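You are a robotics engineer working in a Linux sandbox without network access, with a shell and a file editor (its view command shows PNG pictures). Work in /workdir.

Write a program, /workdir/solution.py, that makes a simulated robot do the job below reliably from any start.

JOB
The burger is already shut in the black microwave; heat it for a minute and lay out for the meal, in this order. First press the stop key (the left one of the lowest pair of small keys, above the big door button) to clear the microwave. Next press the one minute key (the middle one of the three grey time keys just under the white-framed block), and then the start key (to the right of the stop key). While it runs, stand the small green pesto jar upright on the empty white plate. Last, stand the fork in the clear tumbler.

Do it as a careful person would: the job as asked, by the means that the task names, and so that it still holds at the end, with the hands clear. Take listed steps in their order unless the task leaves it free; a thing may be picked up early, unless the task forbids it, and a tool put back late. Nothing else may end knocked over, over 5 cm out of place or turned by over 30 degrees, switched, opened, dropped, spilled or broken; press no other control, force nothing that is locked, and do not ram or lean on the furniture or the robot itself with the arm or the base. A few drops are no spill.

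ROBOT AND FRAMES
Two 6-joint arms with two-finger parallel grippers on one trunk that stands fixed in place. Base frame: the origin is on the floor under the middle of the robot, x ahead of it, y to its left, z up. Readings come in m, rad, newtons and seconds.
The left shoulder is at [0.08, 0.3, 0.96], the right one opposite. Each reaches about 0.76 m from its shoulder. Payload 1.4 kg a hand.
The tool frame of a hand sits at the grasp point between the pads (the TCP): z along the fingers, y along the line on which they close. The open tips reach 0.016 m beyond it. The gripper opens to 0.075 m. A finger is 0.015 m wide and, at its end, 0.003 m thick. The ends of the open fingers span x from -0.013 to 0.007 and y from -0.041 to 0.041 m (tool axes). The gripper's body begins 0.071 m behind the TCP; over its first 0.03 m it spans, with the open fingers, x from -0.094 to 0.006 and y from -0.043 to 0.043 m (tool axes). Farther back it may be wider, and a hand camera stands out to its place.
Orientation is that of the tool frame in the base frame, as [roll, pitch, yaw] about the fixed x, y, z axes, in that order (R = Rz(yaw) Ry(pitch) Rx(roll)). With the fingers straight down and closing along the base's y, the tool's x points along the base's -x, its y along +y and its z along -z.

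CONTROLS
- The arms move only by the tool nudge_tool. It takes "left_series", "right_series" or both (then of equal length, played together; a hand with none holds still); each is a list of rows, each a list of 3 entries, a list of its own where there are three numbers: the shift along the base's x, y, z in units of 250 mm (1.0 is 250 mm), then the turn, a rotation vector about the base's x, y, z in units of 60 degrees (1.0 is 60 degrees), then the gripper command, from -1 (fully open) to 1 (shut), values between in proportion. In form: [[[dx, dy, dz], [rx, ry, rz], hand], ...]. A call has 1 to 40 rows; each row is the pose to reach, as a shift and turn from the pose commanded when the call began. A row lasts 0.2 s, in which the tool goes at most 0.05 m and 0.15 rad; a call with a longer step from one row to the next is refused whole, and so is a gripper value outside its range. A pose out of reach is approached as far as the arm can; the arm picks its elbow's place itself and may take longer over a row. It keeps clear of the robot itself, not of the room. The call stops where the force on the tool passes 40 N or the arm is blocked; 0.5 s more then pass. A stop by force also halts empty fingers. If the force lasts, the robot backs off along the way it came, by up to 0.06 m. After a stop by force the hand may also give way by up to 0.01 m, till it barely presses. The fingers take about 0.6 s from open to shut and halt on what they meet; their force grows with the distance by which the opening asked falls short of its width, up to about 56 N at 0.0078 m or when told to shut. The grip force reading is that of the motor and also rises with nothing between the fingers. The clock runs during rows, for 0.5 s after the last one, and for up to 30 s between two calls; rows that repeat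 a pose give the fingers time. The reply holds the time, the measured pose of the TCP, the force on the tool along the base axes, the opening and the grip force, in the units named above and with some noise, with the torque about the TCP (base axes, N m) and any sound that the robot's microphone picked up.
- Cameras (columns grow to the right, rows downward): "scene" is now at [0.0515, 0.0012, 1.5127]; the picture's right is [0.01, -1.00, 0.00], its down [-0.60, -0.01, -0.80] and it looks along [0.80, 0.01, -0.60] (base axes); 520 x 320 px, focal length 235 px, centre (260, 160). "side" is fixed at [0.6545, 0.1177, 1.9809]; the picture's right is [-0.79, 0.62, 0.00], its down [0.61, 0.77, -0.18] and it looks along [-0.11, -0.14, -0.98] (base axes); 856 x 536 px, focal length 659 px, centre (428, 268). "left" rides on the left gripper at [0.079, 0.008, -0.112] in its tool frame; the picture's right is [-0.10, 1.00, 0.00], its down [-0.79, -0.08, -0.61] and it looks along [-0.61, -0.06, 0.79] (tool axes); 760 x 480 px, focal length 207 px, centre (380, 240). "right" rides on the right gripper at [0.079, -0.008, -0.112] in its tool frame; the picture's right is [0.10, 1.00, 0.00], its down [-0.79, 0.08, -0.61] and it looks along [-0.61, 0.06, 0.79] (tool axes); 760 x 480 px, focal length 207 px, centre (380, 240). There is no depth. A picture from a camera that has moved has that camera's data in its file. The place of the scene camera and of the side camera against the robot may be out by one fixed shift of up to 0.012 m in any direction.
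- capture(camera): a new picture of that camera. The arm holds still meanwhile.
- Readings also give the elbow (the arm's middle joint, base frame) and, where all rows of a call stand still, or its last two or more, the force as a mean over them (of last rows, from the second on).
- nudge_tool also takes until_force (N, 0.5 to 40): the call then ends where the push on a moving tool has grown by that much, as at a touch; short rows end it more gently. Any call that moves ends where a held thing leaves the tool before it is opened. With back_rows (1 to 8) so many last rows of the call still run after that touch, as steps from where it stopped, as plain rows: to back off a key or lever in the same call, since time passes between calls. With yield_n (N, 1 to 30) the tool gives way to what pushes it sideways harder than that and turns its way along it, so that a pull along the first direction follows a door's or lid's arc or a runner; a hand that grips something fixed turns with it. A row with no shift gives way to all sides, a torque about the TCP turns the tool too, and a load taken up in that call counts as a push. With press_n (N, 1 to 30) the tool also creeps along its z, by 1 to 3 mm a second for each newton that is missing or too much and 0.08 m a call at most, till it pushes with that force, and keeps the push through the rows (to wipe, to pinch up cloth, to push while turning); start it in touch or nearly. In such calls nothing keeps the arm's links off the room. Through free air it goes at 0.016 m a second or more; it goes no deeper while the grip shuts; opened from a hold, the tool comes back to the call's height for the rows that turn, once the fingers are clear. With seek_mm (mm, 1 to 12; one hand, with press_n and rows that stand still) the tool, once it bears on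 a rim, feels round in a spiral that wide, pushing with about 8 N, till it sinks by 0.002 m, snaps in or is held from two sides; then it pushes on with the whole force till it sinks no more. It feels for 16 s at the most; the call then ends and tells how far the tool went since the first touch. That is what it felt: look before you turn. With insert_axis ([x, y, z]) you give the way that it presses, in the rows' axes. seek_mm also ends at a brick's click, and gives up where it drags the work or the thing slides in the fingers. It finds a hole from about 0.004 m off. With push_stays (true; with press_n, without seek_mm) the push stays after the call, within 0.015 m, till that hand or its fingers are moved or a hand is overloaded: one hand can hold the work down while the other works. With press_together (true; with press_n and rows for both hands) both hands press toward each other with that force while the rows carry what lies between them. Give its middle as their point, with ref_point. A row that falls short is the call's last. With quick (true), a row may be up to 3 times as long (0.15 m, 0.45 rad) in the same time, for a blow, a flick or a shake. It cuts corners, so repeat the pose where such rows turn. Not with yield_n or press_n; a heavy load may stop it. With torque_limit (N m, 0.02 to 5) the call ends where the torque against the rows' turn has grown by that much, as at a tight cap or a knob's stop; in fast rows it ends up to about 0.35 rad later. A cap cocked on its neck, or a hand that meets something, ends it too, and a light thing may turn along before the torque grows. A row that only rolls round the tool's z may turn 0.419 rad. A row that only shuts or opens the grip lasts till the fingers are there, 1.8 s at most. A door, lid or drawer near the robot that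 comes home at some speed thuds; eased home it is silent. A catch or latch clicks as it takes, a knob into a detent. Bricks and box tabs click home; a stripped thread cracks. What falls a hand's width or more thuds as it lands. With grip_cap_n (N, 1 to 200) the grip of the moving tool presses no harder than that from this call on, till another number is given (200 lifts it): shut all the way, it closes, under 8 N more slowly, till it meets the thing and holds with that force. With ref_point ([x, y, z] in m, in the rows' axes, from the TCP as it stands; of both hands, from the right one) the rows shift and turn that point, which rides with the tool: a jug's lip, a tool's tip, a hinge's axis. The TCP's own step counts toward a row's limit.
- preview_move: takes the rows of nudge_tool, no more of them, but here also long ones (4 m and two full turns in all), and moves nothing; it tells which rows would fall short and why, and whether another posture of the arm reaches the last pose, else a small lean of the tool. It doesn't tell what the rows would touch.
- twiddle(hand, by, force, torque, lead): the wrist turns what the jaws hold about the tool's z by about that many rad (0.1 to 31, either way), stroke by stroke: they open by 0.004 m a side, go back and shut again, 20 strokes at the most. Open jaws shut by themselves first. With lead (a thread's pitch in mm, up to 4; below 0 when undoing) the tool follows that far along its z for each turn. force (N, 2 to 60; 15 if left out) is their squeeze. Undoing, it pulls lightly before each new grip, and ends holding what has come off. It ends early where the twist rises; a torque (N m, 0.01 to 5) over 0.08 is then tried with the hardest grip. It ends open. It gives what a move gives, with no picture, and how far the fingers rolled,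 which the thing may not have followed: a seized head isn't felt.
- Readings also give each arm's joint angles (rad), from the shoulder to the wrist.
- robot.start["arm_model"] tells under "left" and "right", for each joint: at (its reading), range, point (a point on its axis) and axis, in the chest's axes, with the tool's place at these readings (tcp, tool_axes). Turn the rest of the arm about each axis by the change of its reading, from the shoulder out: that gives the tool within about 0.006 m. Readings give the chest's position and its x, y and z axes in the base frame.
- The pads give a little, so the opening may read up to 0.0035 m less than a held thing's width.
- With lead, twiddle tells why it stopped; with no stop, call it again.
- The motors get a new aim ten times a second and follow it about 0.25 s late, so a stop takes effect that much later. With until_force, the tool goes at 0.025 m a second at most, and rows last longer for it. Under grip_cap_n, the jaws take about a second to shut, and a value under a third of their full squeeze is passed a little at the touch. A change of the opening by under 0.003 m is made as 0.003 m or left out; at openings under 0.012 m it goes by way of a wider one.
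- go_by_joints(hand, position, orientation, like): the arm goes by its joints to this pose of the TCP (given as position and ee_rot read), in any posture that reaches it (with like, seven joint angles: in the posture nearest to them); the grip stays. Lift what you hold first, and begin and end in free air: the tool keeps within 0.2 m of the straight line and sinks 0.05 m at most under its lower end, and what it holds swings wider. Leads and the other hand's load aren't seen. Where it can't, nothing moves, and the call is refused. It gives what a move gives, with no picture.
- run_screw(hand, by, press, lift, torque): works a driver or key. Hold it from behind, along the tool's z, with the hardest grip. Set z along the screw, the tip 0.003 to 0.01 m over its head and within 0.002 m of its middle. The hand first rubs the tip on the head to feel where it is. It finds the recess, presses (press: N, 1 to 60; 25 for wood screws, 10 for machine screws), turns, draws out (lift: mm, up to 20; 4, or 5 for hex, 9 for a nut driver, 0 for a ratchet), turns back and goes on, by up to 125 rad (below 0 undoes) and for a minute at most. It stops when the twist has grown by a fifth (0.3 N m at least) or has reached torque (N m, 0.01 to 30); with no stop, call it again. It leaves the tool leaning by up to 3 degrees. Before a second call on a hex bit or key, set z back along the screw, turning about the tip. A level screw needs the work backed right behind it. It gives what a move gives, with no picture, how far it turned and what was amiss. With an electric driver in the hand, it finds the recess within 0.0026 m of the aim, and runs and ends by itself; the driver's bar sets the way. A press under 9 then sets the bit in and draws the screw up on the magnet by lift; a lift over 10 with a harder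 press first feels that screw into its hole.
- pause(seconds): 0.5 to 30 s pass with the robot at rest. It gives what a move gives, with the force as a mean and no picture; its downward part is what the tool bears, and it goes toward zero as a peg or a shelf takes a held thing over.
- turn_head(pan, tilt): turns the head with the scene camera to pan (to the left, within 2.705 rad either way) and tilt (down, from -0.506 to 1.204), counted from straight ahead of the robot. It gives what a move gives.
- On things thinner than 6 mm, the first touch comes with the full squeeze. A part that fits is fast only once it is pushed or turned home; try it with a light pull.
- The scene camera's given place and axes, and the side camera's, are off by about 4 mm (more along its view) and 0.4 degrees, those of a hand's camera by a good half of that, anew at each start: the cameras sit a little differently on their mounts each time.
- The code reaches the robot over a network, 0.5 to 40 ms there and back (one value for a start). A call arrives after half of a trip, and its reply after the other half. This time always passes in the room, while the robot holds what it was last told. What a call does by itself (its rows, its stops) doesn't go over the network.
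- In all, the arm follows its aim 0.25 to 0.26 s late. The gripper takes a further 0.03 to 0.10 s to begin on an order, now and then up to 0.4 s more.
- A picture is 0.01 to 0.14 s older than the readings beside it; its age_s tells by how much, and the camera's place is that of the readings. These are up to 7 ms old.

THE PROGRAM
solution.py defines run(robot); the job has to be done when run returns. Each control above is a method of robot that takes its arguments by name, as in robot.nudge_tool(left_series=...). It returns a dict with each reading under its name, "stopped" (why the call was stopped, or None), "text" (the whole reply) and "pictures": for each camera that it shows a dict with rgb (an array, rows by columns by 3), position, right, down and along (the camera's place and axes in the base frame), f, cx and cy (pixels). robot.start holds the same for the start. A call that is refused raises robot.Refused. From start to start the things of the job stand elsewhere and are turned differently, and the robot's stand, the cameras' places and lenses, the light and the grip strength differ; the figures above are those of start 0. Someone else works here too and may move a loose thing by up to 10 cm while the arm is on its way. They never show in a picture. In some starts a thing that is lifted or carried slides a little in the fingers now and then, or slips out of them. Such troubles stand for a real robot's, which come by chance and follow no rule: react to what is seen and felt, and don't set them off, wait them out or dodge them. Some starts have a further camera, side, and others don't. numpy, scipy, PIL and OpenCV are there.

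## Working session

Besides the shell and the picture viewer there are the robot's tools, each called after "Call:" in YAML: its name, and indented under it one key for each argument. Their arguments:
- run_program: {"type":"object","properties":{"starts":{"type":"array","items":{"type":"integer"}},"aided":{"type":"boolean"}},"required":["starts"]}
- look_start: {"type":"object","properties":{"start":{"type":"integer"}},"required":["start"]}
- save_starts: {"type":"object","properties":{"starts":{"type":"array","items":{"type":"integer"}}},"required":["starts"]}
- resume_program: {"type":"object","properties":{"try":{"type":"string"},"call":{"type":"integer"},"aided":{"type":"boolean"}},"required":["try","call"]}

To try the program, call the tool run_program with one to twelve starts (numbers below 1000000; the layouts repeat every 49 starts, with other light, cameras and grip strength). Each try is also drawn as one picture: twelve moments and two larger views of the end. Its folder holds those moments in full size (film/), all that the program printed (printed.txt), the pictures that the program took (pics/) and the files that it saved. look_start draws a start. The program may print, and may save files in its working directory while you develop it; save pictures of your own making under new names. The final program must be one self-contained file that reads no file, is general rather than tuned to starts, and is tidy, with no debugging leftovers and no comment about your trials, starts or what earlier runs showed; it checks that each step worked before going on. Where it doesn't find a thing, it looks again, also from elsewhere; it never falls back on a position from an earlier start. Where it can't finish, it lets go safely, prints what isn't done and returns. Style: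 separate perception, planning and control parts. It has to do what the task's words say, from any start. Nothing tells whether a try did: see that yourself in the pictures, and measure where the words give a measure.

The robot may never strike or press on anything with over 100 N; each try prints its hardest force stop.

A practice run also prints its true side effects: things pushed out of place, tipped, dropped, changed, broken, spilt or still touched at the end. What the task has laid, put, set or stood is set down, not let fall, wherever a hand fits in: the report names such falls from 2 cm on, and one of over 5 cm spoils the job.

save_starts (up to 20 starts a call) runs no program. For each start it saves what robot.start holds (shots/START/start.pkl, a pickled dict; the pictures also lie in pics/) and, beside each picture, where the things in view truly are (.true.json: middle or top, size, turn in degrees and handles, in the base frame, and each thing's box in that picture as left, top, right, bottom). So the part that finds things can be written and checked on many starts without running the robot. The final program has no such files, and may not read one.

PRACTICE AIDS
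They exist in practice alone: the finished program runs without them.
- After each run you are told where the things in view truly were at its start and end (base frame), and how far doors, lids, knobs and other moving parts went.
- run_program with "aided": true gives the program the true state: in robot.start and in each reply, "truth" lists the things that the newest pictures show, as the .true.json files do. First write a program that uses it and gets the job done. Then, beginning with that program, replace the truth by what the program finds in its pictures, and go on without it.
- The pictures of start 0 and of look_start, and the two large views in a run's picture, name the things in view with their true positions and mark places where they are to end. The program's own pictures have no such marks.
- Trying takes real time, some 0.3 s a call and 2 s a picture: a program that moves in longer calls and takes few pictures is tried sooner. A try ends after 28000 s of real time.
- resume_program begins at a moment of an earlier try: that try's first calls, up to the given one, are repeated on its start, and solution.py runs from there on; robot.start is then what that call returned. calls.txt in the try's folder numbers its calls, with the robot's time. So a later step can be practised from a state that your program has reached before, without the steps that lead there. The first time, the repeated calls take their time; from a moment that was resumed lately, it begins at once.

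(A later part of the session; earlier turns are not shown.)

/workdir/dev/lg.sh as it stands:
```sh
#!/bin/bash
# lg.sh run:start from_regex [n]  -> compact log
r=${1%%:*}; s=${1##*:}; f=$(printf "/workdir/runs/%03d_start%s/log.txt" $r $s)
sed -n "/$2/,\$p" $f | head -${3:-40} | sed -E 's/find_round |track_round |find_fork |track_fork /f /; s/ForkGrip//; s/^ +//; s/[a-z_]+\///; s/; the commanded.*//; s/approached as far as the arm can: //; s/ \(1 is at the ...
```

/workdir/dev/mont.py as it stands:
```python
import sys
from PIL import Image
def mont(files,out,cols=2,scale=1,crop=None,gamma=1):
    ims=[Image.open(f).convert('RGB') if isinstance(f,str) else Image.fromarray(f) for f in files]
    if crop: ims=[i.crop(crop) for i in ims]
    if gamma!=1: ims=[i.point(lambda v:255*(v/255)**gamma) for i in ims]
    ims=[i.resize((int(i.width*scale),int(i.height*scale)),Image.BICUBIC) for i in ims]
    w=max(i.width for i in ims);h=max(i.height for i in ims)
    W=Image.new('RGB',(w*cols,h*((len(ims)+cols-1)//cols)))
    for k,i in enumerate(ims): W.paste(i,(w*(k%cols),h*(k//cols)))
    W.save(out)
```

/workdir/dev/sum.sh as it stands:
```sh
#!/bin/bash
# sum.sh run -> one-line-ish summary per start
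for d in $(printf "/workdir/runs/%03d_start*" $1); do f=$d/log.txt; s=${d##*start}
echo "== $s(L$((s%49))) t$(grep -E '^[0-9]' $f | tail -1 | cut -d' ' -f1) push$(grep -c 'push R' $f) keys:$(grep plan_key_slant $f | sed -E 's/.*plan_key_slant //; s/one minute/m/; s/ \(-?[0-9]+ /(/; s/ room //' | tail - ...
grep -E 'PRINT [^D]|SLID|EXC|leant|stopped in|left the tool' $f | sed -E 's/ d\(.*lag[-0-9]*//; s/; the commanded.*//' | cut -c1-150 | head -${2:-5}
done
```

Call:
run_program:
  starts: [229,214,222,232,239,310,311,313,315,316,317,318]
  aided: true

```text
start 229: the program ran to its end; ended at 152 s after 160 calls; force stops 0; side effects: none; picture: runs/016_start229/film.png
truly, at the start (base frame, m): stop key middle [0.754, -0.389, 0.976], slid to -0.0 (shut 0.0, open 0.001); one min key middle [0.748, -0.409, 1.046], slid to -0.0 (shut 0.0, open 0.001); start key middle [0.743, -0.427, 0.977], slid to -0.0 (shut 0.0, open 0.001); green pesto jar middle [0.554, -0.357, 0.943], turned -111.0 degrees; side plate middle [0.517, -0.12, 0.91], turned 122.0 degrees; fork middle [0.361, 0.217, 0.911], turned 104.0 degrees; tumbler middle [0.553, 0.182, 0.946], turned 22.0 degrees; lid middle [0.554, -0.357, 0.983], turned -111.0 degrees; top drawer middle [0.542, 0.367, 0.779], slid to 0.0 (shut 0.0, open 0.475); cheese slice middle [0.645, 0.54, 0.909]; microwave wall switch middle [0.666, -0.539, 1.046], turned to 10.0 degrees (shut -10.0, open 10.0); cheese saucer middle [0.645, 0.54, 0.91], turned -90.0 degrees; pasta bag middle [0.664, -0.509, 0.962], turned -180.0 degrees
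truly, at the end (base frame, m): stop key middle [0.754, -0.389, 0.976], slid to -0.0 (shut 0.0, open 0.001); one min key middle [0.748, -0.409, 1.046], slid to -0.0 (shut 0.0, open 0.001); start key middle [0.743, -0.427, 0.977], slid to -0.0 (shut 0.0, open 0.001); green pesto jar middle [0.523, -0.113, 0.949], turned -88.0 degrees; side plate middle [0.517, -0.12, 0.91], turned 122.0 degrees; fork middle [0.584, 0.176, 0.99], turned 168.0 degrees; tumbler middle [0.553, 0.182, 0.946], turned 22.0 degrees; lid middle [0.523, -0.113, 0.989], turned -88.0 degrees; microwave wall switch middle [0.666, -0.539, 1.046], turned to 10.0 degrees (shut -10.0, open 10.0)
truly, parts that move: stop key slides from 0 (shut) to 1 (open) mm: -0 at the start, -0 to -0 on the way, -0 at the end; one min key slides from 0 (shut) to 1 (open) mm: -0 at the start, -0 to 0.4 on the way, -0 at the end; start key slides from 0 (shut) to 1 (open) mm: -0 at the start, -0 to -0 on the way, -0 at the end; top drawer slides from 0 (shut) to 475 (open) mm: 0 at the start, 0 to 0 on the way, 0 at the end; microwave wall switch turns from -10 (shut) to 10 (open) degrees: 10 at the start, 10 to 10 on the way, 10 at the end; baked potato key slides from 0 (shut) to 1 (open) mm: -0 at the start, -0 to -0 on the way, -0 at the end; pizza key slides from 0 (shut) to 1 (open) mm: -0 at the start, -0 to -0 on the way, -0 at the end; thaw by weight key slides from 0 (shut) to 1 (open) mm: -0 at the start, -0 to -0 on the way, -0 at the end
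Done.

start 214: the program ran to its end; ended at 116 s after 120 calls; force stops 0; side effects: none; picture: runs/016_start214/film.png
truly, at the start (base frame, m): stop key middle [0.804, -0.389, 0.976], slid to -0.0 (shut 0.0, open 0.001); start key middle [0.793, -0.427, 0.977], slid to -0.0 (shut 0.0, open 0.001); green pesto jar middle [0.599, -0.292, 0.943], turned -55.0 degrees; side plate middle [0.452, -0.055, 0.91], turned 4.0 degrees; fork middle [0.465, 0.192, 0.911], turned 112.0 degrees; tumbler middle [0.59, 0.11, 0.946], turned -90.0 degrees; lid middle [0.599, -0.292, 0.983], turned -55.0 degrees; top drawer middle [0.592, 0.367, 0.779], slid to 0.0 (shut 0.0, open 0.475); second drawer middle [0.592, 0.367, 0.635], slid to 0.0 (shut 0.0, open 0.475); right cupboard door middle [0.394, -0.235, 0.51], turned to 0.0 degrees (shut 0.0, open 108.0)
truly, at the end (base frame, m): stop key middle [0.804, -0.389, 0.976], slid to -0.0 (shut 0.0, open 0.001); one min key middle [0.798, -0.409, 1.046], slid to -0.0 (shut 0.0, open 0.001); start key middle [0.793, -0.427, 0.977], slid to -0.0 (shut 0.0, open 0.001); green pesto jar middle [0.46, -0.052, 0.949], turned -21.0 degrees; side plate middle [0.452, -0.055, 0.91], turned 4.0 degrees; fork middle [0.619, 0.097, 0.991], turned 153.0 degrees; tumbler middle [0.59, 0.11, 0.946], turned -90.0 degrees; lid middle [0.46, -0.052, 0.989], turned -21.0 degrees
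truly, parts that move: stop key slides from 0 (shut) to 1 (open) mm: -0 at the start, -0 to -0 on the way, -0 at the end; start key slides from 0 (shut) to 1 (open) mm: -0 at the start, -0 to -0 on the way, -0 at the end; top drawer slides from 0 (shut) to 475 (open) mm: 0 at the start, 0 to 0 on the way, 0 at the end; second drawer slides from 0 (shut) to 475 (open) mm: 0 at the start, 0 to 0 on the way, 0 at the end; right cupboard door turns from 0 (shut) to 108 (open) degrees: 0 at the start, 0 to 0 on the way, 0 at the end; one min key slides from 0 (shut) to 1 (open) mm: -0 at the start, -0 to -0 on the way, -0 at the end; pizza key slides from 0 (shut) to 1 (open) mm: -0 at the start, -0 to -0 on the way, -0 at the end; thaw by weight key slides from 0 (shut) to 1 (open) mm: -0 at the start, -0 to -0 on the way, -0 at the end
Done.

start 222: the program ran to its end; ended at 139 s after 141 calls; force stops 0; side effects: none; picture: runs/016_start222/film.png
truly, at the start (base frame, m): green pesto jar middle [0.578, -0.245, 0.943], turned 20.0 degrees; side plate middle [0.608, -0.087, 0.91], turned -177.0 degrees; fork middle [0.369, 0.275, 0.911], turned 83.0 degrees; tumbler middle [0.529, 0.112, 0.946], turned -129.0 degrees; lid middle [0.578, -0.245, 0.983], turned 20.0 degrees; top drawer middle [0.592, 0.467, 0.779], slid to 0.0 (shut 0.0, open 0.475); second drawer middle [0.592, 0.467, 0.635], slid to 0.0 (shut 0.0, open 0.475); right cupboard door middle [0.394, -0.135, 0.51], turned to 0.0 degrees (shut 0.0, open 108.0); pasta bag middle [0.714, -0.409, 0.962], turned -180.0 degrees
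truly, at the end (base frame, m): stop key middle [0.804, -0.289, 0.976], slid to -0.0 (shut 0.0, open 0.001); one min key middle [0.798, -0.309, 1.046], slid to -0.0 (shut 0.0, open 0.001); start key middle [0.793, -0.327, 0.977], slid to -0.0 (shut 0.0, open 0.001); green pesto jar middle [0.61, -0.088, 0.949], turned 36.0 degrees; side plate middle [0.608, -0.087, 0.91], turned -177.0 degrees; fork middle [0.56, 0.104, 0.991], turned 161.0 degrees; tumbler middle [0.529, 0.112, 0.946], turned -129.0 degrees; lid middle [0.61, -0.088, 0.989], turned 36.0 degrees
truly, parts that move: top drawer slides from 0 (shut) to 475 (open) mm: 0 at the start, 0 to 0 on the way, 0 at the end; second drawer slides from 0 (shut) to 475 (open) mm: 0 at the start, 0 to 0 on the way, 0 at the end; right cupboard door turns from 0 (shut) to 108 (open) degrees: 0 at the start, 0 to 0 on the way, 0 at the end; stop key slides from 0 (shut) to 1 (open) mm: -0 at the start, -0 to -0 on the way, -0 at the end; one min key slides from 0 (shut) to 1 (open) mm: -0 at the start, -0 to -0 on the way, -0 at the end; start key slides from 0 (shut) to 1 (open) mm: -0 at the start, -0 to -0 on the way, -0 at the end; pizza key slides from 0 (shut) to 1 (open) mm: -0 at the start, -0 to -0 on the way, -0 at the end; thaw by weight key slides from 0 (shut) to 1 (open) mm: -0 at the start, -0 to -0 on the way, -0 at the end
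Setback: a move was cut short: stopped in row 3 (right hand): the held thing left the tool; the commanded pose
Setback: the fork is out of reach.
Done.

start 232: the program ran to its end; ended at 155 s after 163 calls; force stops 0; side effects: none; picture: runs/016_start232/film.png
truly, at the start (base frame, m): stop key middle [0.804, -0.289, 0.976], slid to -0.0 (shut 0.0, open 0.001); one min key middle [0.798, -0.309, 1.046], slid to -0.0 (shut 0.0, open 0.001); start key middle [0.793, -0.327, 0.977], slid to -0.0 (shut 0.0, open 0.001); green pesto jar middle [0.59, -0.265, 0.943], turned -171.0 degrees; side plate middle [0.472, 0.023, 0.91], turned 5.0 degrees; fork middle [0.426, 0.257, 0.911], turned 152.0 degrees; tumbler middle [0.591, 0.223, 0.946], turned -177.0 degrees; lid middle [0.59, -0.265, 0.983], turned -171.0 degrees; top drawer middle [0.592, 0.467, 0.779], slid to 0.0 (shut 0.0, open 0.475); second drawer middle [0.592, 0.467, 0.635], slid to 0.0 (shut 0.0, open 0.475); right cupboard door middle [0.394, -0.135, 0.51], turned to 0.0 degrees (shut 0.0, open 108.0); pasta bag middle [0.714, -0.409, 0.962], turned -180.0 degrees
truly, at the end (base frame, m): stop key middle [0.804, -0.289, 0.976], slid to -0.0 (shut 0.0, open 0.001); one min key middle [0.798, -0.309, 1.046], slid to -0.0 (shut 0.0, open 0.001); start key middle [0.793, -0.327, 0.977], slid to -0.0 (shut 0.0, open 0.001); green pesto jar middle [0.474, 0.03, 0.949], turned -138.0 degrees; side plate middle [0.472, 0.023, 0.91], turned 5.0 degrees; fork middle [0.615, 0.216, 0.99], turned 176.0 degrees; tumbler middle [0.584, 0.218, 0.946], turned -176.0 degrees
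truly, parts that move: stop key slides from 0 (shut) to 1 (open) mm: -0 at the start, -0 to -0 on the way, -0 at the end; one min key slides from 0 (shut) to 1 (open) mm: -0 at the start, -0 to -0 on the way, -0 at the end; start key slides from 0 (shut) to 1 (open) mm: -0 at the start, -0 to -0 on the way, -0 at the end; top drawer slides from 0 (shut) to 475 (open) mm: 0 at the start, 0 to 0 on the way, 0 at the end; second drawer slides from 0 (shut) to 475 (open) mm: 0 at the start, 0 to 0 on the way, 0 at the end; right cupboard door turns from 0 (shut) to 108 (open) degrees: 0 at the start, 0 to 0 on the way, 0 at the end; thaw by weight key slides from 0 (shut) to 1 (open) mm: -0 at the start, -0 to -0 on the way, -0 at the end; pizza key slides from 0 (shut) to 1 (open) mm: -0 at the start, -0 to -0 on the way, -0 at the end
Done.

start 239: the program ran to its end; ended at 111 s after 118 calls; force stops 0; side effects: none; picture: runs/016_start239/film.png
truly, at the start (base frame, m): stop key middle [0.804, -0.289, 0.976], slid to -0.0 (shut 0.0, open 0.001); one min key middle [0.798, -0.309, 1.046], slid to -0.0 (shut 0.0, open 0.001); start key middle [0.793, -0.327, 0.977], slid to -0.0 (shut 0.0, open 0.001); green pesto jar middle [0.561, -0.274, 0.943], turned -19.0 degrees; side plate middle [0.542, 0.026, 0.91], turned 83.0 degrees; fork middle [0.454, 0.343, 0.911], turned 51.0 degrees; tumbler middle [0.6, 0.209, 0.946], turned -88.0 degrees; lid middle [0.561, -0.274, 0.983], turned -19.0 degrees; top drawer middle [0.592, 0.467, 0.779], slid to 0.0 (shut 0.0, open 0.475); second drawer middle [0.592, 0.467, 0.635], slid to 0.0 (shut 0.0, open 0.475); right cupboard door middle [0.394, -0.135, 0.51], turned to 0.0 degrees (shut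 0.0, open 108.0); pasta bag middle [0.714, -0.409, 0.962], turned -180.0 degrees
truly, at the end (base frame, m): stop key middle [0.804, -0.289, 0.976], slid to -0.0 (shut 0.0, open 0.001); one min key middle [0.798, -0.309, 1.046], slid to -0.0 (shut 0.0, open 0.001); start key middle [0.793, -0.327, 0.977], slid to -0.0 (shut 0.0, open 0.001); green pesto jar middle [0.539, 0.026, 0.949], turned 15.0 degrees; side plate middle [0.542, 0.026, 0.91], turned 83.0 degrees; fork middle [0.629, 0.202, 0.988], turned -13.0 degrees; tumbler middle [0.6, 0.209, 0.946], turned -88.0 degrees
truly, parts that move: stop key slides from 0 (shut) to 1 (open) mm: -0 at the start, -0 to -0 on the way, -0 at the end; one min key slides from 0 (shut) to 1 (open) mm: -0 at the start, -0 to -0 on the way, -0 at the end; start key slides from 0 (shut) to 1 (open) mm: -0 at the start, -0 to -0 on the way, -0 at the end; top drawer slides from 0 (shut) to 475 (open) mm: 0 at the start, 0 to 0 on the way, 0 at the end; second drawer slides from 0 (shut) to 475 (open) mm: 0 at the start, 0 to 0 on the way, 0 at the end; right cupboard door turns from 0 (shut) to 108 (open) degrees: 0 at the start, 0 to 0 on the way, 0 at the end; microwave wall switch turns from -10 (shut) to 10 (open) degrees: 10 at the start, 10 to 10 on the way, 10 at the end; pizza key slides from 0 (shut) to 1 (open) mm: -0 at the start, -0 to -0 on the way, -0 at the end
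Done.

start 310: the program ran to its end; ended at 113 s after 117 calls; force stops 0; side effects: none; picture: runs/016_start310/film.png
truly, at the start (base frame, m): stop key middle [0.754, -0.339, 0.976], slid to -0.0 (shut 0.0, open 0.001); one min key middle [0.748, -0.359, 1.046], slid to -0.0 (shut 0.0, open 0.001); start key middle [0.743, -0.377, 0.977], slid to -0.0 (shut 0.0, open 0.001); green pesto jar middle [0.363, -0.269, 0.943], turned -6.0 degrees; side plate middle [0.542, -0.049, 0.91], turned 14.0 degrees; fork middle [0.399, 0.193, 0.911], turned -80.0 degrees; tumbler middle [0.534, 0.206, 0.946], turned 21.0 degrees; lid middle [0.363, -0.269, 0.983], turned -6.0 degrees; pasta bag middle [0.664, -0.459, 0.962], turned -180.0 degrees; microwave wall switch middle [0.666, -0.489, 1.046], turned to 10.0 degrees (shut -10.0, open 10.0); ten sec key middle [0.742, -0.379, 1.046], slid to -0.0 (shut 0.0, open 0.001); cook power key middle [0.748, -0.359, 1.031], slid to -0.0 (shut 0.0, open 0.001); weight up key middle [0.744, -0.374, 1.012], slid to -0.0 (shut 0.0, open 0.001); ready meal key middle [0.742, -0.379, 1.065], slid to -0.0 (shut 0.0, open 0.001); hot drink key middle [0.748, -0.359, 1.065], slid to -0.0 (shut 0.0, open 0.001); ten min key middle [0.754, -0.338, 1.046], slid to -0.0 (shut 0.0, open 0.001)
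truly, at the end (base frame, m): stop key middle [0.754, -0.339, 0.976], slid to -0.0 (shut 0.0, open 0.001); one min key middle [0.748, -0.359, 1.046], slid to -0.0 (shut 0.0, open 0.001); start key middle [0.743, -0.377, 0.977], slid to -0.0 (shut 0.0, open 0.001); green pesto jar middle [0.545, -0.046, 0.949], turned 18.0 degrees; side plate middle [0.542, -0.049, 0.91], turned 14.0 degrees; fork middle [0.564, 0.199, 0.99], turned 167.0 degrees; tumbler middle [0.534, 0.206, 0.946], turned 21.0 degrees; lid middle [0.545, -0.046, 0.989], turned 18.0 degrees; microwave wall switch middle [0.666, -0.489, 1.046], turned to 10.0 degrees (shut -10.0, open 10.0)
truly, parts that move: stop key slides from 0 (shut) to 1 (open) mm: -0 at the start, -0 to -0 on the way, -0 at the end; one min key slides from 0 (shut) to 1 (open) mm: -0 at the start, -0 to -0 on the way, -0 at the end; start key slides from 0 (shut) to 1 (open) mm: -0 at the start, -0 to -0 on the way, -0 at the end; microwave wall switch turns from -10 (shut) to 10 (open) degrees: 10 at the start, 10 to 10 on the way, 10 at the end; ten sec key slides from 0 (shut) to 1 (open) mm: -0 at the start, -0 to -0 on the way, -0 at the end; cook power key slides from 0 (shut) to 1 (open) mm: -0 at the start, -0 to -0 on the way, -0 at the end; weight up key slides from 0 (shut) to 1 (open) mm: -0 at the start, -0 to -0 on the way, -0 at the end; ready meal key slides from 0 (shut) to 1 (open) mm: -0 at the start, -0 to -0 on the way, -0 at the end
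Done.

start 311: the program ran to its end; ended at 106 s after 117 calls; force stops 0; side effects: none; picture: runs/016_start311/film.png
truly, at the start (base frame, m): stop key middle [0.754, -0.389, 0.976], slid to -0.0 (shut 0.0, open 0.001); one min key middle [0.748, -0.409, 1.046], slid to -0.0 (shut 0.0, open 0.001); start key middle [0.743, -0.427, 0.977], slid to -0.0 (shut 0.0, open 0.001); green pesto jar middle [0.389, -0.248, 0.943], turned -145.0 degrees; side plate middle [0.414, -0.083, 0.91], turned -85.0 degrees; fork middle [0.406, 0.14, 0.911], turned -71.0 degrees; tumbler middle [0.517, 0.221, 0.946], turned -50.0 degrees; lid middle [0.389, -0.248, 0.983], turned -145.0 degrees; top drawer middle [0.542, 0.367, 0.779], slid to 0.0 (shut 0.0, open 0.475); cheese slice middle [0.645, 0.54, 0.909]; cheese saucer middle [0.645, 0.54, 0.91], turned -90.0 degrees; microwave wall switch middle [0.666, -0.539, 1.046], turned to 10.0 degrees (shut -10.0, open 10.0); pasta bag middle [0.664, -0.509, 0.962], turned -180.0 degrees
truly, at the end (base frame, m): stop key middle [0.754, -0.389, 0.976], slid to -0.0 (shut 0.0, open 0.001); one min key middle [0.748, -0.409, 1.046], slid to -0.0 (shut 0.0, open 0.001); start key middle [0.743, -0.427, 0.977], slid to -0.0 (shut 0.0, open 0.001); green pesto jar middle [0.419, -0.08, 0.949], turned -124.0 degrees; side plate middle [0.414, -0.083, 0.91], turned -85.0 degrees; fork middle [0.547, 0.218, 0.989], turned -11.0 degrees; tumbler middle [0.517, 0.221, 0.946], turned -50.0 degrees; lid middle [0.419, -0.08, 0.989], turned -124.0 degrees; microwave wall switch middle [0.666, -0.539, 1.046], turned to 10.0 degrees (shut -10.0, open 10.0)
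truly, parts that move: stop key slides from 0 (shut) to 1 (open) mm: -0 at the start, -0 to -0 on the way, -0 at the end; one min key slides from 0 (shut) to 1 (open) mm: -0 at the start, -0 to -0 on the way, -0 at the end; start key slides from 0 (shut) to 1 (open) mm: -0 at the start, -0 to -0 on the way, -0 at the end; top drawer slides from 0 (shut) to 475 (open) mm: 0 at the start, 0 to 0 on the way, 0 at the end; microwave wall switch turns from -10 (shut) to 10 (open) degrees: 10 at the start, 10 to 10 on the way, 10 at the end; thaw by weight key slides from 0 (shut) to 1 (open) mm: -0 at the start, -0 to -0 on the way, -0 at the end; pizza key slides from 0 (shut) to 1 (open) mm: -0 at the start, -0 to -0 on the way, -0 at the end; baked potato key slides from 0 (shut) to 1 (open) mm: -0 at the start, -0 to -0 on the way, -0 at the end
Done.

start 313: the program ran to its end; ended at 120 s after 119 calls; force stops 0; side effects: none; picture: runs/016_start313/film.png
truly, at the start (base frame, m): stop key middle [0.804, -0.289, 0.976], slid to -0.0 (shut 0.0, open 0.001); one min key middle [0.798, -0.309, 1.046], slid to -0.0 (shut 0.0, open 0.001); start key middle [0.793, -0.327, 0.977], slid to -0.0 (shut 0.0, open 0.001); green pesto jar middle [0.537, -0.274, 0.943], turned 83.0 degrees; side plate middle [0.594, -0.11, 0.91], turned -87.0 degrees; fork middle [0.465, 0.323, 0.911], turned 86.0 degrees; tumbler middle [0.555, 0.203, 0.946], turned -36.0 degrees; lid middle [0.537, -0.274, 0.983], turned 83.0 degrees; top drawer middle [0.592, 0.467, 0.779], slid to 0.0 (shut 0.0, open 0.475); second drawer middle [0.592, 0.467, 0.635], slid to 0.0 (shut 0.0, open 0.475); right cupboard door middle [0.394, -0.135, 0.51], turned to 0.0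 degrees (shut 0.0, open 108.0); pasta bag middle [0.714, -0.409, 0.962], turned -180.0 degrees
truly, at the end (base frame, m): stop key middle [0.804, -0.289, 0.976], slid to -0.0 (shut 0.0, open 0.001); one min key middle [0.798, -0.309, 1.046], slid to -0.0 (shut 0.0, open 0.001); start key middle [0.793, -0.327, 0.977], slid to -0.0 (shut 0.0, open 0.001); green pesto jar middle [0.599, -0.112, 0.949], turned 102.0 degrees; side plate middle [0.594, -0.11, 0.91], turned -87.0 degrees; fork middle [0.584, 0.196, 0.988], turned -13.0 degrees; tumbler middle [0.555, 0.203, 0.946], turned -36.0 degrees; lid middle [0.599, -0.112, 0.989], turned 102.0 degrees; microwave wall switch middle [0.716, -0.439, 1.046], turned to 10.0 degrees (shut -10.0, open 10.0)
truly, parts that move: stop key slides from 0 (shut) to 1 (open) mm: -0 at the start, -0 to -0 on the way, -0 at the end; one min key slides from 0 (shut) to 1 (open) mm: -0 at the start, -0 to -0 on the way, -0 at the end; start key slides from 0 (shut) to 1 (open) mm: -0 at the start, -0 to -0 on the way, -0 at the end; top drawer slides from 0 (shut) to 475 (open) mm: 0 at the start, 0 to 0 on the way, 0 at the end; second drawer slides from 0 (shut) to 475 (open) mm: 0 at the start, 0 to 0 on the way, 0 at the end; right cupboard door turns from 0 (shut) to 108 (open) degrees: 0 at the start, 0 to 0 on the way, 0 at the end; microwave wall switch turns from -10 (shut) to 10 (open) degrees: 10 at the start, 10 to 10 on the way, 10 at the end; pizza key slides from 0 (shut) to 1 (open) mm: -0 at the start, -0 to -0 on the way, -0 at the end
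Done.

start 315: the program ran to its end; ended at 156 s after 148 calls; force stops 0; side effects: none; picture: runs/016_start315/film.png
truly, at the start (base frame, m): stop key middle [0.754, -0.289, 0.976], slid to -0.0 (shut 0.0, open 0.001); one min key middle [0.748, -0.309, 1.046], slid to -0.0 (shut 0.0, open 0.001); start key middle [0.743, -0.327, 0.977], slid to -0.0 (shut 0.0, open 0.001); green pesto jar middle [0.463, -0.228, 0.943], turned -45.0 degrees; side plate middle [0.457, 0.001, 0.91], turned 116.0 degrees; fork middle [0.477, 0.339, 0.911], turned -12.0 degrees; tumbler middle [0.54, 0.21, 0.946], turned -90.0 degrees; lid middle [0.463, -0.228, 0.983], turned -45.0 degrees; pasta bag middle [0.664, -0.409, 0.962], turned -180.0 degrees; microwave wall switch middle [0.666, -0.439, 1.046], turned to 10.0 degrees (shut -10.0, open 10.0); ten sec key middle [0.742, -0.329, 1.046], slid to -0.0 (shut 0.0, open 0.001); ready meal key middle [0.742, -0.329, 1.065], slid to -0.0 (shut 0.0, open 0.001); weight up key middle [0.744, -0.324, 1.012], slid to -0.0 (shut 0.0, open 0.001); time of day key middle [0.744, -0.324, 0.997], slid to -0.0 (shut 0.0, open 0.001); cook power key middle [0.748, -0.309, 1.031], slid to -0.0 (shut 0.0, open 0.001); hot drink key middle [0.748, -0.309, 1.065], slid to -0.0 (shut 0.0, open 0.001)
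truly, at the end (base frame, m): stop key middle [0.754, -0.289, 0.976], slid to -0.0 (shut 0.0, open 0.001); one min key middle [0.748, -0.309, 1.046], slid to -0.0 (shut 0.0, open 0.001); start key middle [0.743, -0.327, 0.977], slid to -0.0 (shut 0.0, open 0.001); green pesto jar middle [0.461, 0.007, 0.949], turned -18.0 degrees; side plate middle [0.457, 0.001, 0.91], turned 116.0 degrees; fork middle [0.569, 0.196, 0.988], turned -5.0 degrees; tumbler middle [0.539, 0.2, 0.946], turned -104.0 degrees; microwave wall switch middle [0.666, -0.439, 1.046], turned to 10.0 degrees (shut -10.0, open 10.0); lid middle [0.461, 0.007, 0.989], turned -18.0 degrees
truly, parts that move: stop key slides from 0 (shut) to 1 (open) mm: -0 at the start, -0 to -0 on the way, -0 at the end; one min key slides from 0 (shut) to 1 (open) mm: -0 at the start, -0 to -0 on the way, -0 at the end; start key slides from 0 (shut) to 1 (open) mm: -0 at the start, -0 to -0 on the way, -0 at the end; microwave wall switch turns from -10 (shut) to 10 (open) degrees: 10 at the start, 10 to 10 on the way, 10 at the end; ten sec key slides from 0 (shut) to 1 (open) mm: -0 at the start, -0 to -0 on the way, -0 at the end; ready meal key slides from 0 (shut) to 1 (open) mm: -0 at the start, -0 to -0 on the way, -0 at the end; weight up key slides from 0 (shut) to 1 (open) mm: -0 at the start, -0 to -0 on the way, -0 at the end; time of day key slides from 0 (shut) to 1 (open) mm: -0 at the start, -0 to -0 on the way, -0 at the end
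Setback: the fork is not to be seen.
Done.

start 316: the program ran to its end; ended at 111 s after 116 calls; force stops 0; side effects: none; picture: runs/016_start316/film.png
truly, at the start (base frame, m): stop key middle [0.804, -0.389, 0.976], slid to -0.0 (shut 0.0, open 0.001); one min key middle [0.798, -0.409, 1.046], slid to -0.0 (shut 0.0, open 0.001); start key middle [0.793, -0.427, 0.977], slid to -0.0 (shut 0.0, open 0.001); green pesto jar middle [0.475, -0.273, 0.943], turned -21.0 degrees; side plate middle [0.532, -0.083, 0.91], turned 0.0 degrees; fork middle [0.433, 0.118, 0.911], turned 137.0 degrees; tumbler middle [0.59, 0.11, 0.946], turned -90.0 degrees; lid middle [0.475, -0.273, 0.983], turned -21.0 degrees; top drawer middle [0.592, 0.367, 0.779], slid to 0.0 (shut 0.0, open 0.475); second drawer middle [0.592, 0.367, 0.635], slid to 0.0 (shut 0.0, open 0.475); right cupboard door middle [0.394, -0.235, 0.51], turned to 0.0 degrees (shut 0.0, open 108.0)
truly, at the end (base frame, m): stop key middle [0.804, -0.389, 0.976], slid to -0.0 (shut 0.0, open 0.001); one min key middle [0.798, -0.409, 1.046], slid to -0.0 (shut 0.0, open 0.001); start key middle [0.793, -0.427, 0.977], slid to -0.0 (shut 0.0, open 0.001); green pesto jar middle [0.537, -0.08, 0.949], turned 1.0 degrees; side plate middle [0.532, -0.083, 0.91], turned 0.0 degrees; fork middle [0.619, 0.099, 0.99], turned 158.0 degrees; tumbler middle [0.59, 0.11, 0.946], turned -90.0 degrees; lid middle [0.537, -0.08, 0.989], turned 1.0 degrees
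truly, parts that move: stop key slides from 0 (shut) to 1 (open) mm: -0 at the start, -0 to -0 on the way, -0 at the end; one min key slides from 0 (shut) to 1 (open) mm: -0 at the start, -0 to -0 on the way, -0 at the end; start key slides from 0 (shut) to 1 (open) mm: -0 at the start, -0 to -0 on the way, -0 at the end; top drawer slides from 0 (shut) to 475 (open) mm: 0 at the start, 0 to 0 on the way, 0 at the end; second drawer slides from 0 (shut) to 475 (open) mm: 0 at the start, 0 to 0 on the way, 0 at the end; right cupboard door turns from 0 (shut) to 108 (open) degrees: 0 at the start, 0 to 0 on the way, 0 at the end; thaw by weight key slides from 0 (shut) to 1 (open) mm: -0 at the start, -0 to -0 on the way, -0 at the end; pizza key slides from 0 (shut) to 1 (open) mm: -0 at the start, -0 to -0 on the way, -0 at the end
Done.

start 317: the program ran to its end; ended at 109 s after 119 calls; force stops 0; side effects: none; picture: runs/016_start317/film.png
truly, at the start (base frame, m): stop key middle [0.804, -0.289, 0.976], slid to -0.0 (shut 0.0, open 0.001); one min key middle [0.798, -0.309, 1.046], slid to -0.0 (shut 0.0, open 0.001); start key middle [0.793, -0.327, 0.977], slid to -0.0 (shut 0.0, open 0.001); green pesto jar middle [0.51, -0.206, 0.943], turned -139.0 degrees; side plate middle [0.455, 0.039, 0.91], turned -56.0 degrees; fork middle [0.466, 0.225, 0.911], turned 175.0 degrees; tumbler middle [0.587, 0.326, 0.946], turned -133.0 degrees; lid middle [0.51, -0.206, 0.983], turned -139.0 degrees; top drawer middle [0.592, 0.467, 0.779], slid to 0.0 (shut 0.0, open 0.475); second drawer middle [0.592, 0.467, 0.635], slid to 0.0 (shut 0.0, open 0.475); right cupboard door middle [0.394, -0.135, 0.51], turned to 0.0 degrees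 (shut 0.0, open 108.0); pasta bag middle [0.714, -0.409, 0.962], turned -180.0 degrees
truly, at the end (base frame, m): stop key middle [0.804, -0.289, 0.976], slid to -0.0 (shut 0.0, open 0.001); one min key middle [0.798, -0.309, 1.046], slid to -0.0 (shut 0.0, open 0.001); start key middle [0.793, -0.327, 0.977], slid to -0.0 (shut 0.0, open 0.001); green pesto jar middle [0.459, 0.04, 0.949], turned -112.0 degrees; side plate middle [0.455, 0.039, 0.91], turned -56.0 degrees; fork middle [0.618, 0.329, 0.99], turned -175.0 degrees; tumbler middle [0.587, 0.326, 0.946], turned -133.0 degrees
truly, parts that move: stop key slides from 0 (shut) to 1 (open) mm: -0 at the start, -0 to -0 on the way, -0 at the end; one min key slides from 0 (shut) to 1 (open) mm: -0 at the start, -0 to -0 on the way, -0 at the end; start key slides from 0 (shut) to 1 (open) mm: -0 at the start, -0 to -0 on the way, -0 at the end; top drawer slides from 0 (shut) to 475 (open) mm: 0 at the start, 0 to 0 on the way, 0 at the end; second drawer slides from 0 (shut) to 475 (open) mm: 0 at the start, 0 to 0 on the way, 0 at the end; right cupboard door turns from 0 (shut) to 108 (open) degrees: 0 at the start, 0 to 0 on the way, 0 at the end; thaw by weight key slides from 0 (shut) to 1 (open) mm: -0 at the start, -0 to -0 on the way, -0 at the end; pizza key slides from 0 (shut) to 1 (open) mm: -0 at the start, -0 to -0 on the way, -0 at the end
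Done.

start 318: the program ran to its end; ended at 111 s after 114 calls; force stops 0; side effects: none; picture: runs/016_start318/film.png
truly, at the start (base frame, m): stop key middle [0.804, -0.339, 0.976], slid to -0.0 (shut 0.0, open 0.001); one min key middle [0.798, -0.359, 1.046], slid to -0.0 (shut 0.0, open 0.001); start key middle [0.793, -0.377, 0.977], slid to -0.0 (shut 0.0, open 0.001); green pesto jar middle [0.416, -0.208, 0.943], turned -162.0 degrees; side plate middle [0.518, -0.015, 0.91], turned -98.0 degrees; fork middle [0.409, 0.225, 0.911], turned 104.0 degrees; tumbler middle [0.59, 0.16, 0.946], turned -90.0 degrees; lid middle [0.416, -0.208, 0.983], turned -162.0 degrees; top drawer middle [0.592, 0.417, 0.779], slid to 0.0 (shut 0.0, open 0.475); second drawer middle [0.592, 0.417, 0.635], slid to 0.0 (shut 0.0, open 0.475); right cupboard door middle [0.394, -0.185, 0.51], turned to 0.0 degrees (shut 0.0, open 108.0); pasta bag middle [0.714, -0.459, 0.962], turned -180.0 degrees
truly, at the end (base frame, m): stop key middle [0.804, -0.339, 0.976], slid to -0.0 (shut 0.0, open 0.001); one min key middle [0.798, -0.359, 1.046], slid to -0.0 (shut 0.0, open 0.001); start key middle [0.793, -0.377, 0.977], slid to -0.0 (shut 0.0, open 0.001); green pesto jar middle [0.518, -0.011, 0.949], turned -141.0 degrees; side plate middle [0.518, -0.015, 0.91], turned -98.0 degrees; fork middle [0.62, 0.153, 0.99], turned 167.0 degrees; tumbler middle [0.59, 0.16, 0.946], turned -90.0 degrees; lid middle [0.518, -0.011, 0.989], turned -141.0 degrees
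truly, parts that move: stop key slides from 0 (shut) to 1 (open) mm: -0 at the start, -0 to -0 on the way, -0 at the end; one min key slides from 0 (shut) to 1 (open) mm: -0 at the start, -0 to -0 on the way, -0 at the end; start key slides from 0 (shut) to 1 (open) mm: -0 at the start, -0 to -0 on the way, -0 at the end; top drawer slides from 0 (shut) to 475 (open) mm: 0 at the start, 0 to 0 on the way, 0 at the end; second drawer slides from 0 (shut) to 475 (open) mm: 0 at the start, 0 to 0 on the way, 0 at the end; right cupboard door turns from 0 (shut) to 108 (open) degrees: 0 at the start, 0 to 0 on the way, 0 at the end; pizza key slides from 0 (shut) to 1 (open) mm: -0 at the start, -0 to -0 on the way, -0 at the end; thaw by weight key slides from 0 (shut) to 1 (open) mm: -0 at the start, -0 to -0 on the way, -0 at the end
Done.
```

```bash
cd /workdir; dev/sum.sh 16 4; dev/lg.sh 16:222 'left the tool' 50
```

```text
== 214(L18) t116.2 push15 keys:stop(17 60)21 m(8 95)42 start(20 75)24   (True,20,0) stand 0.72
== 222(L26) t139.0 push15 keys:stop(17 75)21 m(8 95)30 start(20 60)29   (True,0,0) stand 0.78
   #27 find_held_jar SLID by(-0 0 -5)
   #28 find_held_jar SLID by(0 -0 -8)
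48.6 carry_jar/steer R n3 in(90 -0 36) tilt0/p33 stopped in row 3 (right hand): the held thing left the tool
PRINT Setback: a move was cut short: stopped in row 3 (right hand): the held thing left the tool
== 229(L33) t152.4 push15 keys:stop(8 95)56 m(8 95)45 start(8 95)20  spare (501 -464 900) bare 0.90 (True,0,0) stand 0.78
   #16 find_held_jar SLID by(0 -0 -6)
== 232(L36) t154.9 push15 keys:stop(8 95)74 m(8 95)63 start(8 95)39  spare (560 -385 900) bare 0.86 (True,20,0) stand 0.83
== 239(L43) t111.1 push15 keys:stop(20 95)26 m(8 95)34 start(14 60)23   (False,5,0) stand 0.80
== 310(L16) t112.7 push15 keys:stop(8 95)36 m(8 95)65 start(8 95)32   (True,0,0) stand 0.81
== 311(L17) t105.9 push15 keys:stop(8 95)32 m(8 95)69 start(8 95)46   (False,5,0) stand 0.67
== 313(L19) t120.4 push15 keys:stop(20 95)28 m(8 95)38 start(14 60)27   (False,0,0)(False,0,0) stand 0.69
== 315(L21) t155.8 push15 keys:stop(20 95)29 m(8 95)43 start(20 95)28   (False,25,0)(False,20,5)(False,20,0)(False,20,0)(False,25,0) stand 0.69
PRINT Setback: the fork is not to be seen.
== 316(L22) t111.3 push15 keys:stop(20 95)33 m(8 95)43 start(17 95)33   (True,5,-10) stand 0.76
== 317(L23) t109.0 push15 keys:stop(20 95)26 m(8 95)43 start(20 95)32   (True,10,0) stand 0.78
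== 318(L24) t111.0 push15 keys:stop(8 95)36 m(8 95)71 start(8 95)49   (True,0,0) stand 0.68
48 steer R n3 d(0 0 42) p(586 -242 1038) F(0 0 -1) w0 lag-5 in(90 -0 36) tilt0/p33 stopped in row 3 (right hand): the held thing left the tool
PRINT Setback: a move was cut short: stopped in row 3 (right hand): the held thing left the tool
49 set_fingers R n2 d(0 0 0) p(586 -242 1038) F(1 0 -0) w0 lag0
50 steer R n3 d(-50 -4 32) p(540 -246 1070) F(6 -0 2) w0 lag-1
52 park R n7 d(-236 -83 129) p(303 -329 1202) F(0 2 3) w0 lag3
#29 f scene sto jar 0.65 (554 -250 909) err(-14 -6)
#29 f scene e plate 0.95 (605 -94 900) err(-3 -7)
#30 f scene sto jar 0.68 (566 -256 900) err(-2 -12)
54 travel R n5 d(164 65 -138) p(464 -266 1058) F(-3 -1 -2) w75 lag-3
#31 f right sto jar 0.71 (570 -243 911) err(2 1)
56 steer R n4 d(31 17 -50) p(496 -247 1014) F(2 -1 3) w75 lag4
#32 f right sto jar 0.69 (568 -241 909) err(-0 3)
58 steer R n3 d(32 3 -30) p(525 -244 980) F(-5 -0 1) w75 lag-0
#33 f right sto jar 0.66 (567 -243 907) err(-1 1)
59 steer R n3 d(48 2 -28) p(572 -239 953) F(-6 0 -1) w75 lag1
60 set_fingers R n2 d(0 0 0) p(573 -240 953) F(-4 1 0) w58 lag1
#34 f scene e plate 0.95 (605 -95 900) err(-3 -8)
#35 find_held_jar SLID by(-0 0 -6)
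62 steer R n4 d(0 0 47) p(564 -241 965) F(-1 0 -6) w58 lag-36 in(14 -0 2) tilt5/p38
63 steer R n3 d(0 0 35) p(565 -241 1002) F(-1 -1 -6) w58 lag-34 in(14 0 2) tilt5/p38
65 steer R n3 d(15 49 -0) p(578 -195 1010) F(-2 -0 -4) w58 lag-25 in(14 -2 2) tilt3/p36
66 steer R n3 d(15 51 -8) p(592 -146 1002) F(-6 -2 -5) w58 lag-25 in(13 -2 2) tilt2/p35
68 steer R n2 d(8 26 -0) p(606 -117 1002) F(-9 -4 -6) w58 lag-24 in(15 -3 2) tilt1/p34
69 steer R n2 d(4 25 -0) p(609 -94 1000) F(-11 -5 -7) w58 lag-25 in(15 -4 2) tilt0/p33
#42 f right e plate 0.96 (605 -85 912) err(-3 2)
70 steer R n1 d(1 11 -11) p(610 -84 986) F(-12 -4 -6) w58 lag-28 in(16 -3 3) tilt1/p34
71 lower R n1 d(0 0 -6) p(613 -82 989) F(1 -0 -1) w58 lag-19 in(15 -4 2) tilt0/p33
72 lower R n2 d(0 0 -8) p(612 -83 978) F(0 0 -0) w58 lag-21 in(15 -3 2) tilt1/p33
73 lower R n1 d(0 0 -6) p(612 -83 974) F(5 2 -0) w58 lag-20 in(15 -4 2) tilt0/p33
74 lower R n1 d(0 0 -6) p(611 -83 967) F(-0 -0 -0) w58 lag-21 in(15 -3 2) tilt1/p33
74 lower R n1 d(0 0 -6) p(611 -83 963) F(1 -0 1) w58 lag-18 in(15 -4 3) tilt0/p33
75 lower R n1 d(0 0 -6) p(614 -82 963) F(2 1 1) w58 lag-12 in(15 -4 2) tilt1/p32
76 set_down R n1 d(0 0 8) p(613 -82 964) F(-4 -2 -5) w58 lag-20 in(16 -3 3) tilt1/p32
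77 set_fingers R n2 d(0 0 0) p(618 -80 972) F(0 -0 -1) w75 lag-12
79 set_jar_down R n6 d(-104 -41 114) p(519 -119 1094) F(0 -0 -3) w75 lag-4
#43 f right sto jar 0.85 (611 -84 916) err(3 5)
#43 f right e plate 0.53 (603 -84 909) err(-5 3)
81 park R n8 d(-217 -210 101) p(297 -328 1202) F(2 4 3) w75 lag3
#44 f scene tumbler 0.65 (525 106 900) err(-4 -6)
#45 f scene fork 0.43 (335 282 900) h267 err(-34 7) -176
85 travel L n10 d(80 -292 -47) p(242 288 1102) F(-0 1 -2) w32 lag-0
#46 f left fork 0.43 (396 365 900) h237 err(27 90) 154
87 travel L n3 d(133 -12 7) p(370 278 1106) F(-3 2 -5) w32 lag-3
#47 f left fork 0.60 (623 88 900) h150 err(254 -187) 67
PRINT Setback: the fork is out of reach.
90 set_fingers L n2 d(0 0 0) p(370 278 1106) F(-3 1 -4) w32 lag-3
92 park L n10 d(-214 304 39) p(161 580 1145) F(2 2 3) w32 lag-4
#48 f scene tumbler 0.60 (526 106 900) err(-3 -6)
#49 f scene fork 0.38 (361 326 900) h257 err(-8 51) 174
97 travel L n14 d(315 -436 -40) p(475 147 1111) F(-6 3 -4) w32 lag2
```

```bash
cd /workdir; dev/lg.sh 16:222 'sto jar' 200 | sed -n '/#22/,/left the tool/p'; dev/lg.sh 16:222 '#49' 30 | cut -c1-100;  dev/lg.sh 16:315 'scene *fork' 70 | cut -c1-100; cd dev; python show.py 2 0.8 16:222 45 46 47 50
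```

```text
#22 track_panel 0.96 tip(25 61 -25) ' 0'
34 leave_keys R n5 d(-22 30 38) p(725 -284 1040) F(8 2 0) w0 lag-9
38 travel R n16 d(-248 17 12) p(476 -264 1061) F(3 2 -1) w75 lag0
#23 f right sto jar 0.74 (578 -245 910) err(0 0)
40 steer R n4 d(29 13 -54) p(501 -252 1011) F(-0 -1 2) w75 lag5
#24 f right sto jar 0.73 (579 -243 910) err(1 2)
41 steer R n3 d(38 5 -25) p(537 -247 980) F(-5 -1 0) w75 lag-0
#25 f right sto jar 0.68 (576 -243 907) err(-2 2)
42 steer R n3 d(45 4 -27) p(584 -242 952) F(-6 -1 0) w75 lag-0
44 set_fingers R n2 d(0 0 0) p(584 -242 953) F(-4 -0 0) w58 lag-0
#26 f scene e plate 0.95 (605 -95 900) err(-3 -8)
#27 find_held_jar SLID by(-0 0 -5)
46 steer R n4 d(0 0 47) p(575 -243 964) F(-0 -0 -6) w58 lag-36 in(14 -1 1) tilt5/p38
#28 find_held_jar SLID by(0 -0 -8)
48 steer R n3 d(0 0 42) p(586 -242 1038) F(0 0 -1) w0 lag-5 in(90 -0 36) tilt0/p33 stopped in row 3 (right hand): the held thing left the tool
#49 f scene fork 0.38 (361 326 900) h257 err(-8 51) 174
97 travel L n14 d(315 -436 -40) p(475 147 1111) F(-6 3 -4) w32 lag2
#50 f left fork 0.38 (612 133 900) h529 err(243 -142) 86
99 travel L n4 d(-100 132 1) p(378 276 1113) F(6 -1 5) w32 lag3
#51 f left fork 0.62 (388 298 900) h79 err(19 23) -4
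#51 plan_fork_grip (tines_down=True, tilt=0, lean=0)
104 travel L n13 d(-14 6 -76) p(359 283 1036) F(-3 2 -2) w32 lag2
#52 f left fork 0.88 (377 277 900) h80 err(8 2) -3
#52 f left fork 0.30 (495 238 900) h527 err(126 -37) 84
#52 f left fork 0.28 (496 238 900) h527 err(127 -37) 84
107 steer L n4 d(17 -8 -65) p(374 276 969) F(-4 0 -2) w32 lag0
#53 f left fork 0.91 (373 271 900) h80 err(4 -4) -3
#53 f left fork 0.31 (551 210 900) h154 err(182 -65) 71
#53 f left fork 0.31 (551 210 900) h154 err(182 -65) 71
110 steer L n3 d(-6 -37 -31) p(372 239 941) F(-0 0 1) w32 lag4
#54 f left fork 0.91 (374 269 900) h80 err(5 -6) -3
#54 f left fork 0.33 (516 133 900) h515 err(147 -142) 72
#54 f left fork 0.41 (517 130 900) h515 err(148 -145) 72
113 steer L n1 d(-4 -3 -13) p(366 236 925) F(-4 2 -0) w32 lag1
114 lower L n1 d(0 0 -6) p(367 236 921) F(-0 0 2) w32 lag4
114 lower L n1 d(0 0 -6) p(368 235 916) F(0 0 3) w32 lag4
115 lower L n1 d(0 0 -6) p(368 235 916) F(4 -2 8) w32 lag10
116 lower L n1 d(0 0 -6) p(368 236 915) F(2 -2 11) w32 lag16
117 set_fingers L n2 d(0 0 0) p(370 235 915) F(3 -2 10) w9 lag16
118 take_fork L n4 d(2 3 55) p(368 237 950) F(4 -2 -0) w9 lag-5 in(38 -6 6) tilt2/p89
122 travel L n14 d(119 -39 159) p(482 199 1113) F(-1 -1 -1) w9 lag-1 in(40 -2 5) tilt43/p46
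#56 f left tumbler 0.50 (534 110 904) err(5 -2)
124 place_fork L n5 d(76 -98 47) p(561 101 1166) F(3 -1 4) w9 lag4 in(41 0 4) tilt77/p12
125 steer L n2 d(2 -2 -22) p(564 99 1141) F(0 0 2) w9 lag1 in(42 -0 4) tilt76/p12
#58 f scene tumbler 0.38 (526 106 900) err(-3 -6)
#38 f scene fork 0.66 (472 345 900) h348 err(-5 6) 0
68 travel L n9 d(236 -243 -39) p(394 334 1112) F(1 1 1) w32 lag2
#39 f left fork 0.84 (480 320 900) h344 err(3 -19) -4
#39 plan_fork_grip (tines_down=False, tilt=25, lean=0)
71 travel L n5 d(16 -4 -99) p(411 332 1014) F(-2 -1 1) w32 lag4
#40 f left fork 0.84 (478 328 900) h343 err(1 -11) -5
#40 f left fork 0.63 (478 328 900) h343 err(1 -11) -5
#40 f left fork 0.84 (479 329 900) h343 err(2 -10) -5
74 steer L n4 d(47 2 -50) p(456 334 959) F(-8 -2 -4) w32 lag-0
TRUE fork (524 343 911) y -10 tilt 0 [0.9, 0.922]
TRUE fork (528 343 911) y -10 tilt 0 [0.9, 0.922]
#41 f left fork 0.56 (491 336 900) h342 err(-37 -7) -8
#41 f left fork 0.49 (466 346 900) h345 err(-62 3) -5
#41 f left fork 0.69 (483 342 900) h345 err(-45 -1) -5
78 travel L n6 d(-56 -18 150) p(404 318 1104) F(5 3 5) w32 lag-6
TRUE fork (572 347 911) y -9 tilt 0 [0.9, 0.922]
#42 f left fork 0.80 (564 317 900) h345 err(-8 -30) -6
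#42 plan_fork_grip (tines_down=False, tilt=20, lean=5)
81 travel L n4 d(104 19 -93) p(506 331 1022) F(1 0 2) w32 lag5
#43 f left fork 0.84 (572 334 900) h346 err(0 -13) -5
#43 f left fork 0.76 (572 337 900) h345 err(-0 -10) -6
#43 f left fork 0.87 (571 338 900) h345 err(-1 -9) -6
84 steer L n4 d(50 11 -56) p(556 342 960) F(-3 -1 -1) w32 lag-0
#44 f left fork 0.48 (569 344 900) h524 err(-3 -3) 173
#44 f left fork 0.70 (531 350 900) h346 err(-41 3) -5
#44 f left fork 0.72 (524 352 900) h346 err(-48 5) -5
88 travel L n6 d(-114 -33 173) p(446 312 1136) F(-4 1 -4) w32 lag2
#45 f left fork 0.85 (581 326 900) h345 err(9 -21) -6
#45 plan_fork_grip (tines_down=False, tilt=20, lean=0)
91 travel L n4 d(77 21 -116) p(521 332 1021) F(1 -2 2) w32 lag4
#46 f left fork 0.84 (576 338 900) h346 err(4 -9) -5
#46 f left fork 0.39 (531 136 900) h301 err(-41 -211) -50
#46 f left fork 0.50 (529 132 900) h477 err(-43 -215) 126
94 steer L n4 d(37 10 -55) p(556 342 958) F(-12 -2 -4) w32 lag-3
#47 f left fork 0.53 (577 342 900) h524 err(5 -5) 173
#47 f left fork 0.74 (557 346 900) h347 err(-15 -1) -4
#47 f left fork 0.67 (534 350 900) h346 err(-38 3) -5
PRINT Setback: the fork is not to be seen.
97 set_fingers L n2 d(0 0 0) p(558 343 957) F(10 0 3) w32 lag-4
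98 steer L n3 d(-19 5 56) p(539 346 997) F(5 0 0) w32 lag-20 left hand out of reach, row 3 (row 3: j
101 park L n13 d(-379 233 152) p(161 583 1161) F(1 -0 1) w32 lag12
#48 f scene tumbler 0.49 (539 215 900) err(-1 5)
#49 f scene fork 0.64 (571 350 900) h350 err(-1 3) -1
105 travel L n10 d(316 -238 -47) p(477 347 1116) F(1 0 2) w32 lag14
#50 f left fork 0.81 (579 330 900) h346 err(7 -17) -5
#50 plan_fork_grip (tines_down=False, tilt=20, lean=0)
108 travel L n4 d(43 -3 -85) p(522 343 1032) F(3 2 4) w32 lag15
#51 f left fork 0.80 (576 337 900) h345 err(4 -10) -6
#51 f left fork 0.84 (582 336 900) h345 err(10 -11) -6
#51 f left fork 0.81 (583 336 900) h345 err(11 -11) -6
111 steer L n4 d(36 -2 -66) p(558 338 959) F(-6 -1 -3) w32 lag9
#52 f left fork 0.55 (576 338 900) h523 err(4 -9) 172
#52 f left fork 0.71 (543 346 900) h345 err(-29 -1) -6
#52 f left fork 0.70 (528 351 900) h347 err(-44 4) -4
115 travel L n5 d(-72 -11 152) p(488 326 1113) F(-11 0 -10) w32 lag11
#53 f left fork 0.89 (586 337 900) h345 err(14 -10) -6
#53 plan_fork_grip (tines_down=False, tilt=25, lean=0)
118 travel L n4 d(33 22 -92) p(519 348 1024) F(2 -1 3) w32 lag14
#54 f left fork 0.78 (578 340 900) h345 err(6 -7) -6
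#54 f left fork 0.83 (583 341 900) h346 err(11 -6) -5
#54 f left fork 0.79 (578 342 900) h345 err(6 -5) -6
121 steer L n4 d(37 -3 -61) p(558 348 965) F(-3 1 -1) w32 lag15
#55 f left fork 0.74 (568 343 900) h345 err(-4 -4) -6
#55 f left fork 0.78 (565 343 900) h345 err(-7 -4) -6
#55 f left fork 0.81 (562 345 900) h345 err(-10 -2) -6
124 steer L n2 d(3 -3 -30) p(564 342 936) F(-1 0 2) w32 lag17
#56 f left fork 0.78 (572 345 900) h345 err(0 -2) -6
#56 f left fork 0.66 (574 346 900) h345 err(2 -1) -6
#56 f left fork 0.84 (574 346 900) h345 err(2 -1) -6
127 steer L n1 d(6 3 -10) p(569 344 922) F(-1 -0 1) w32 lag14
```

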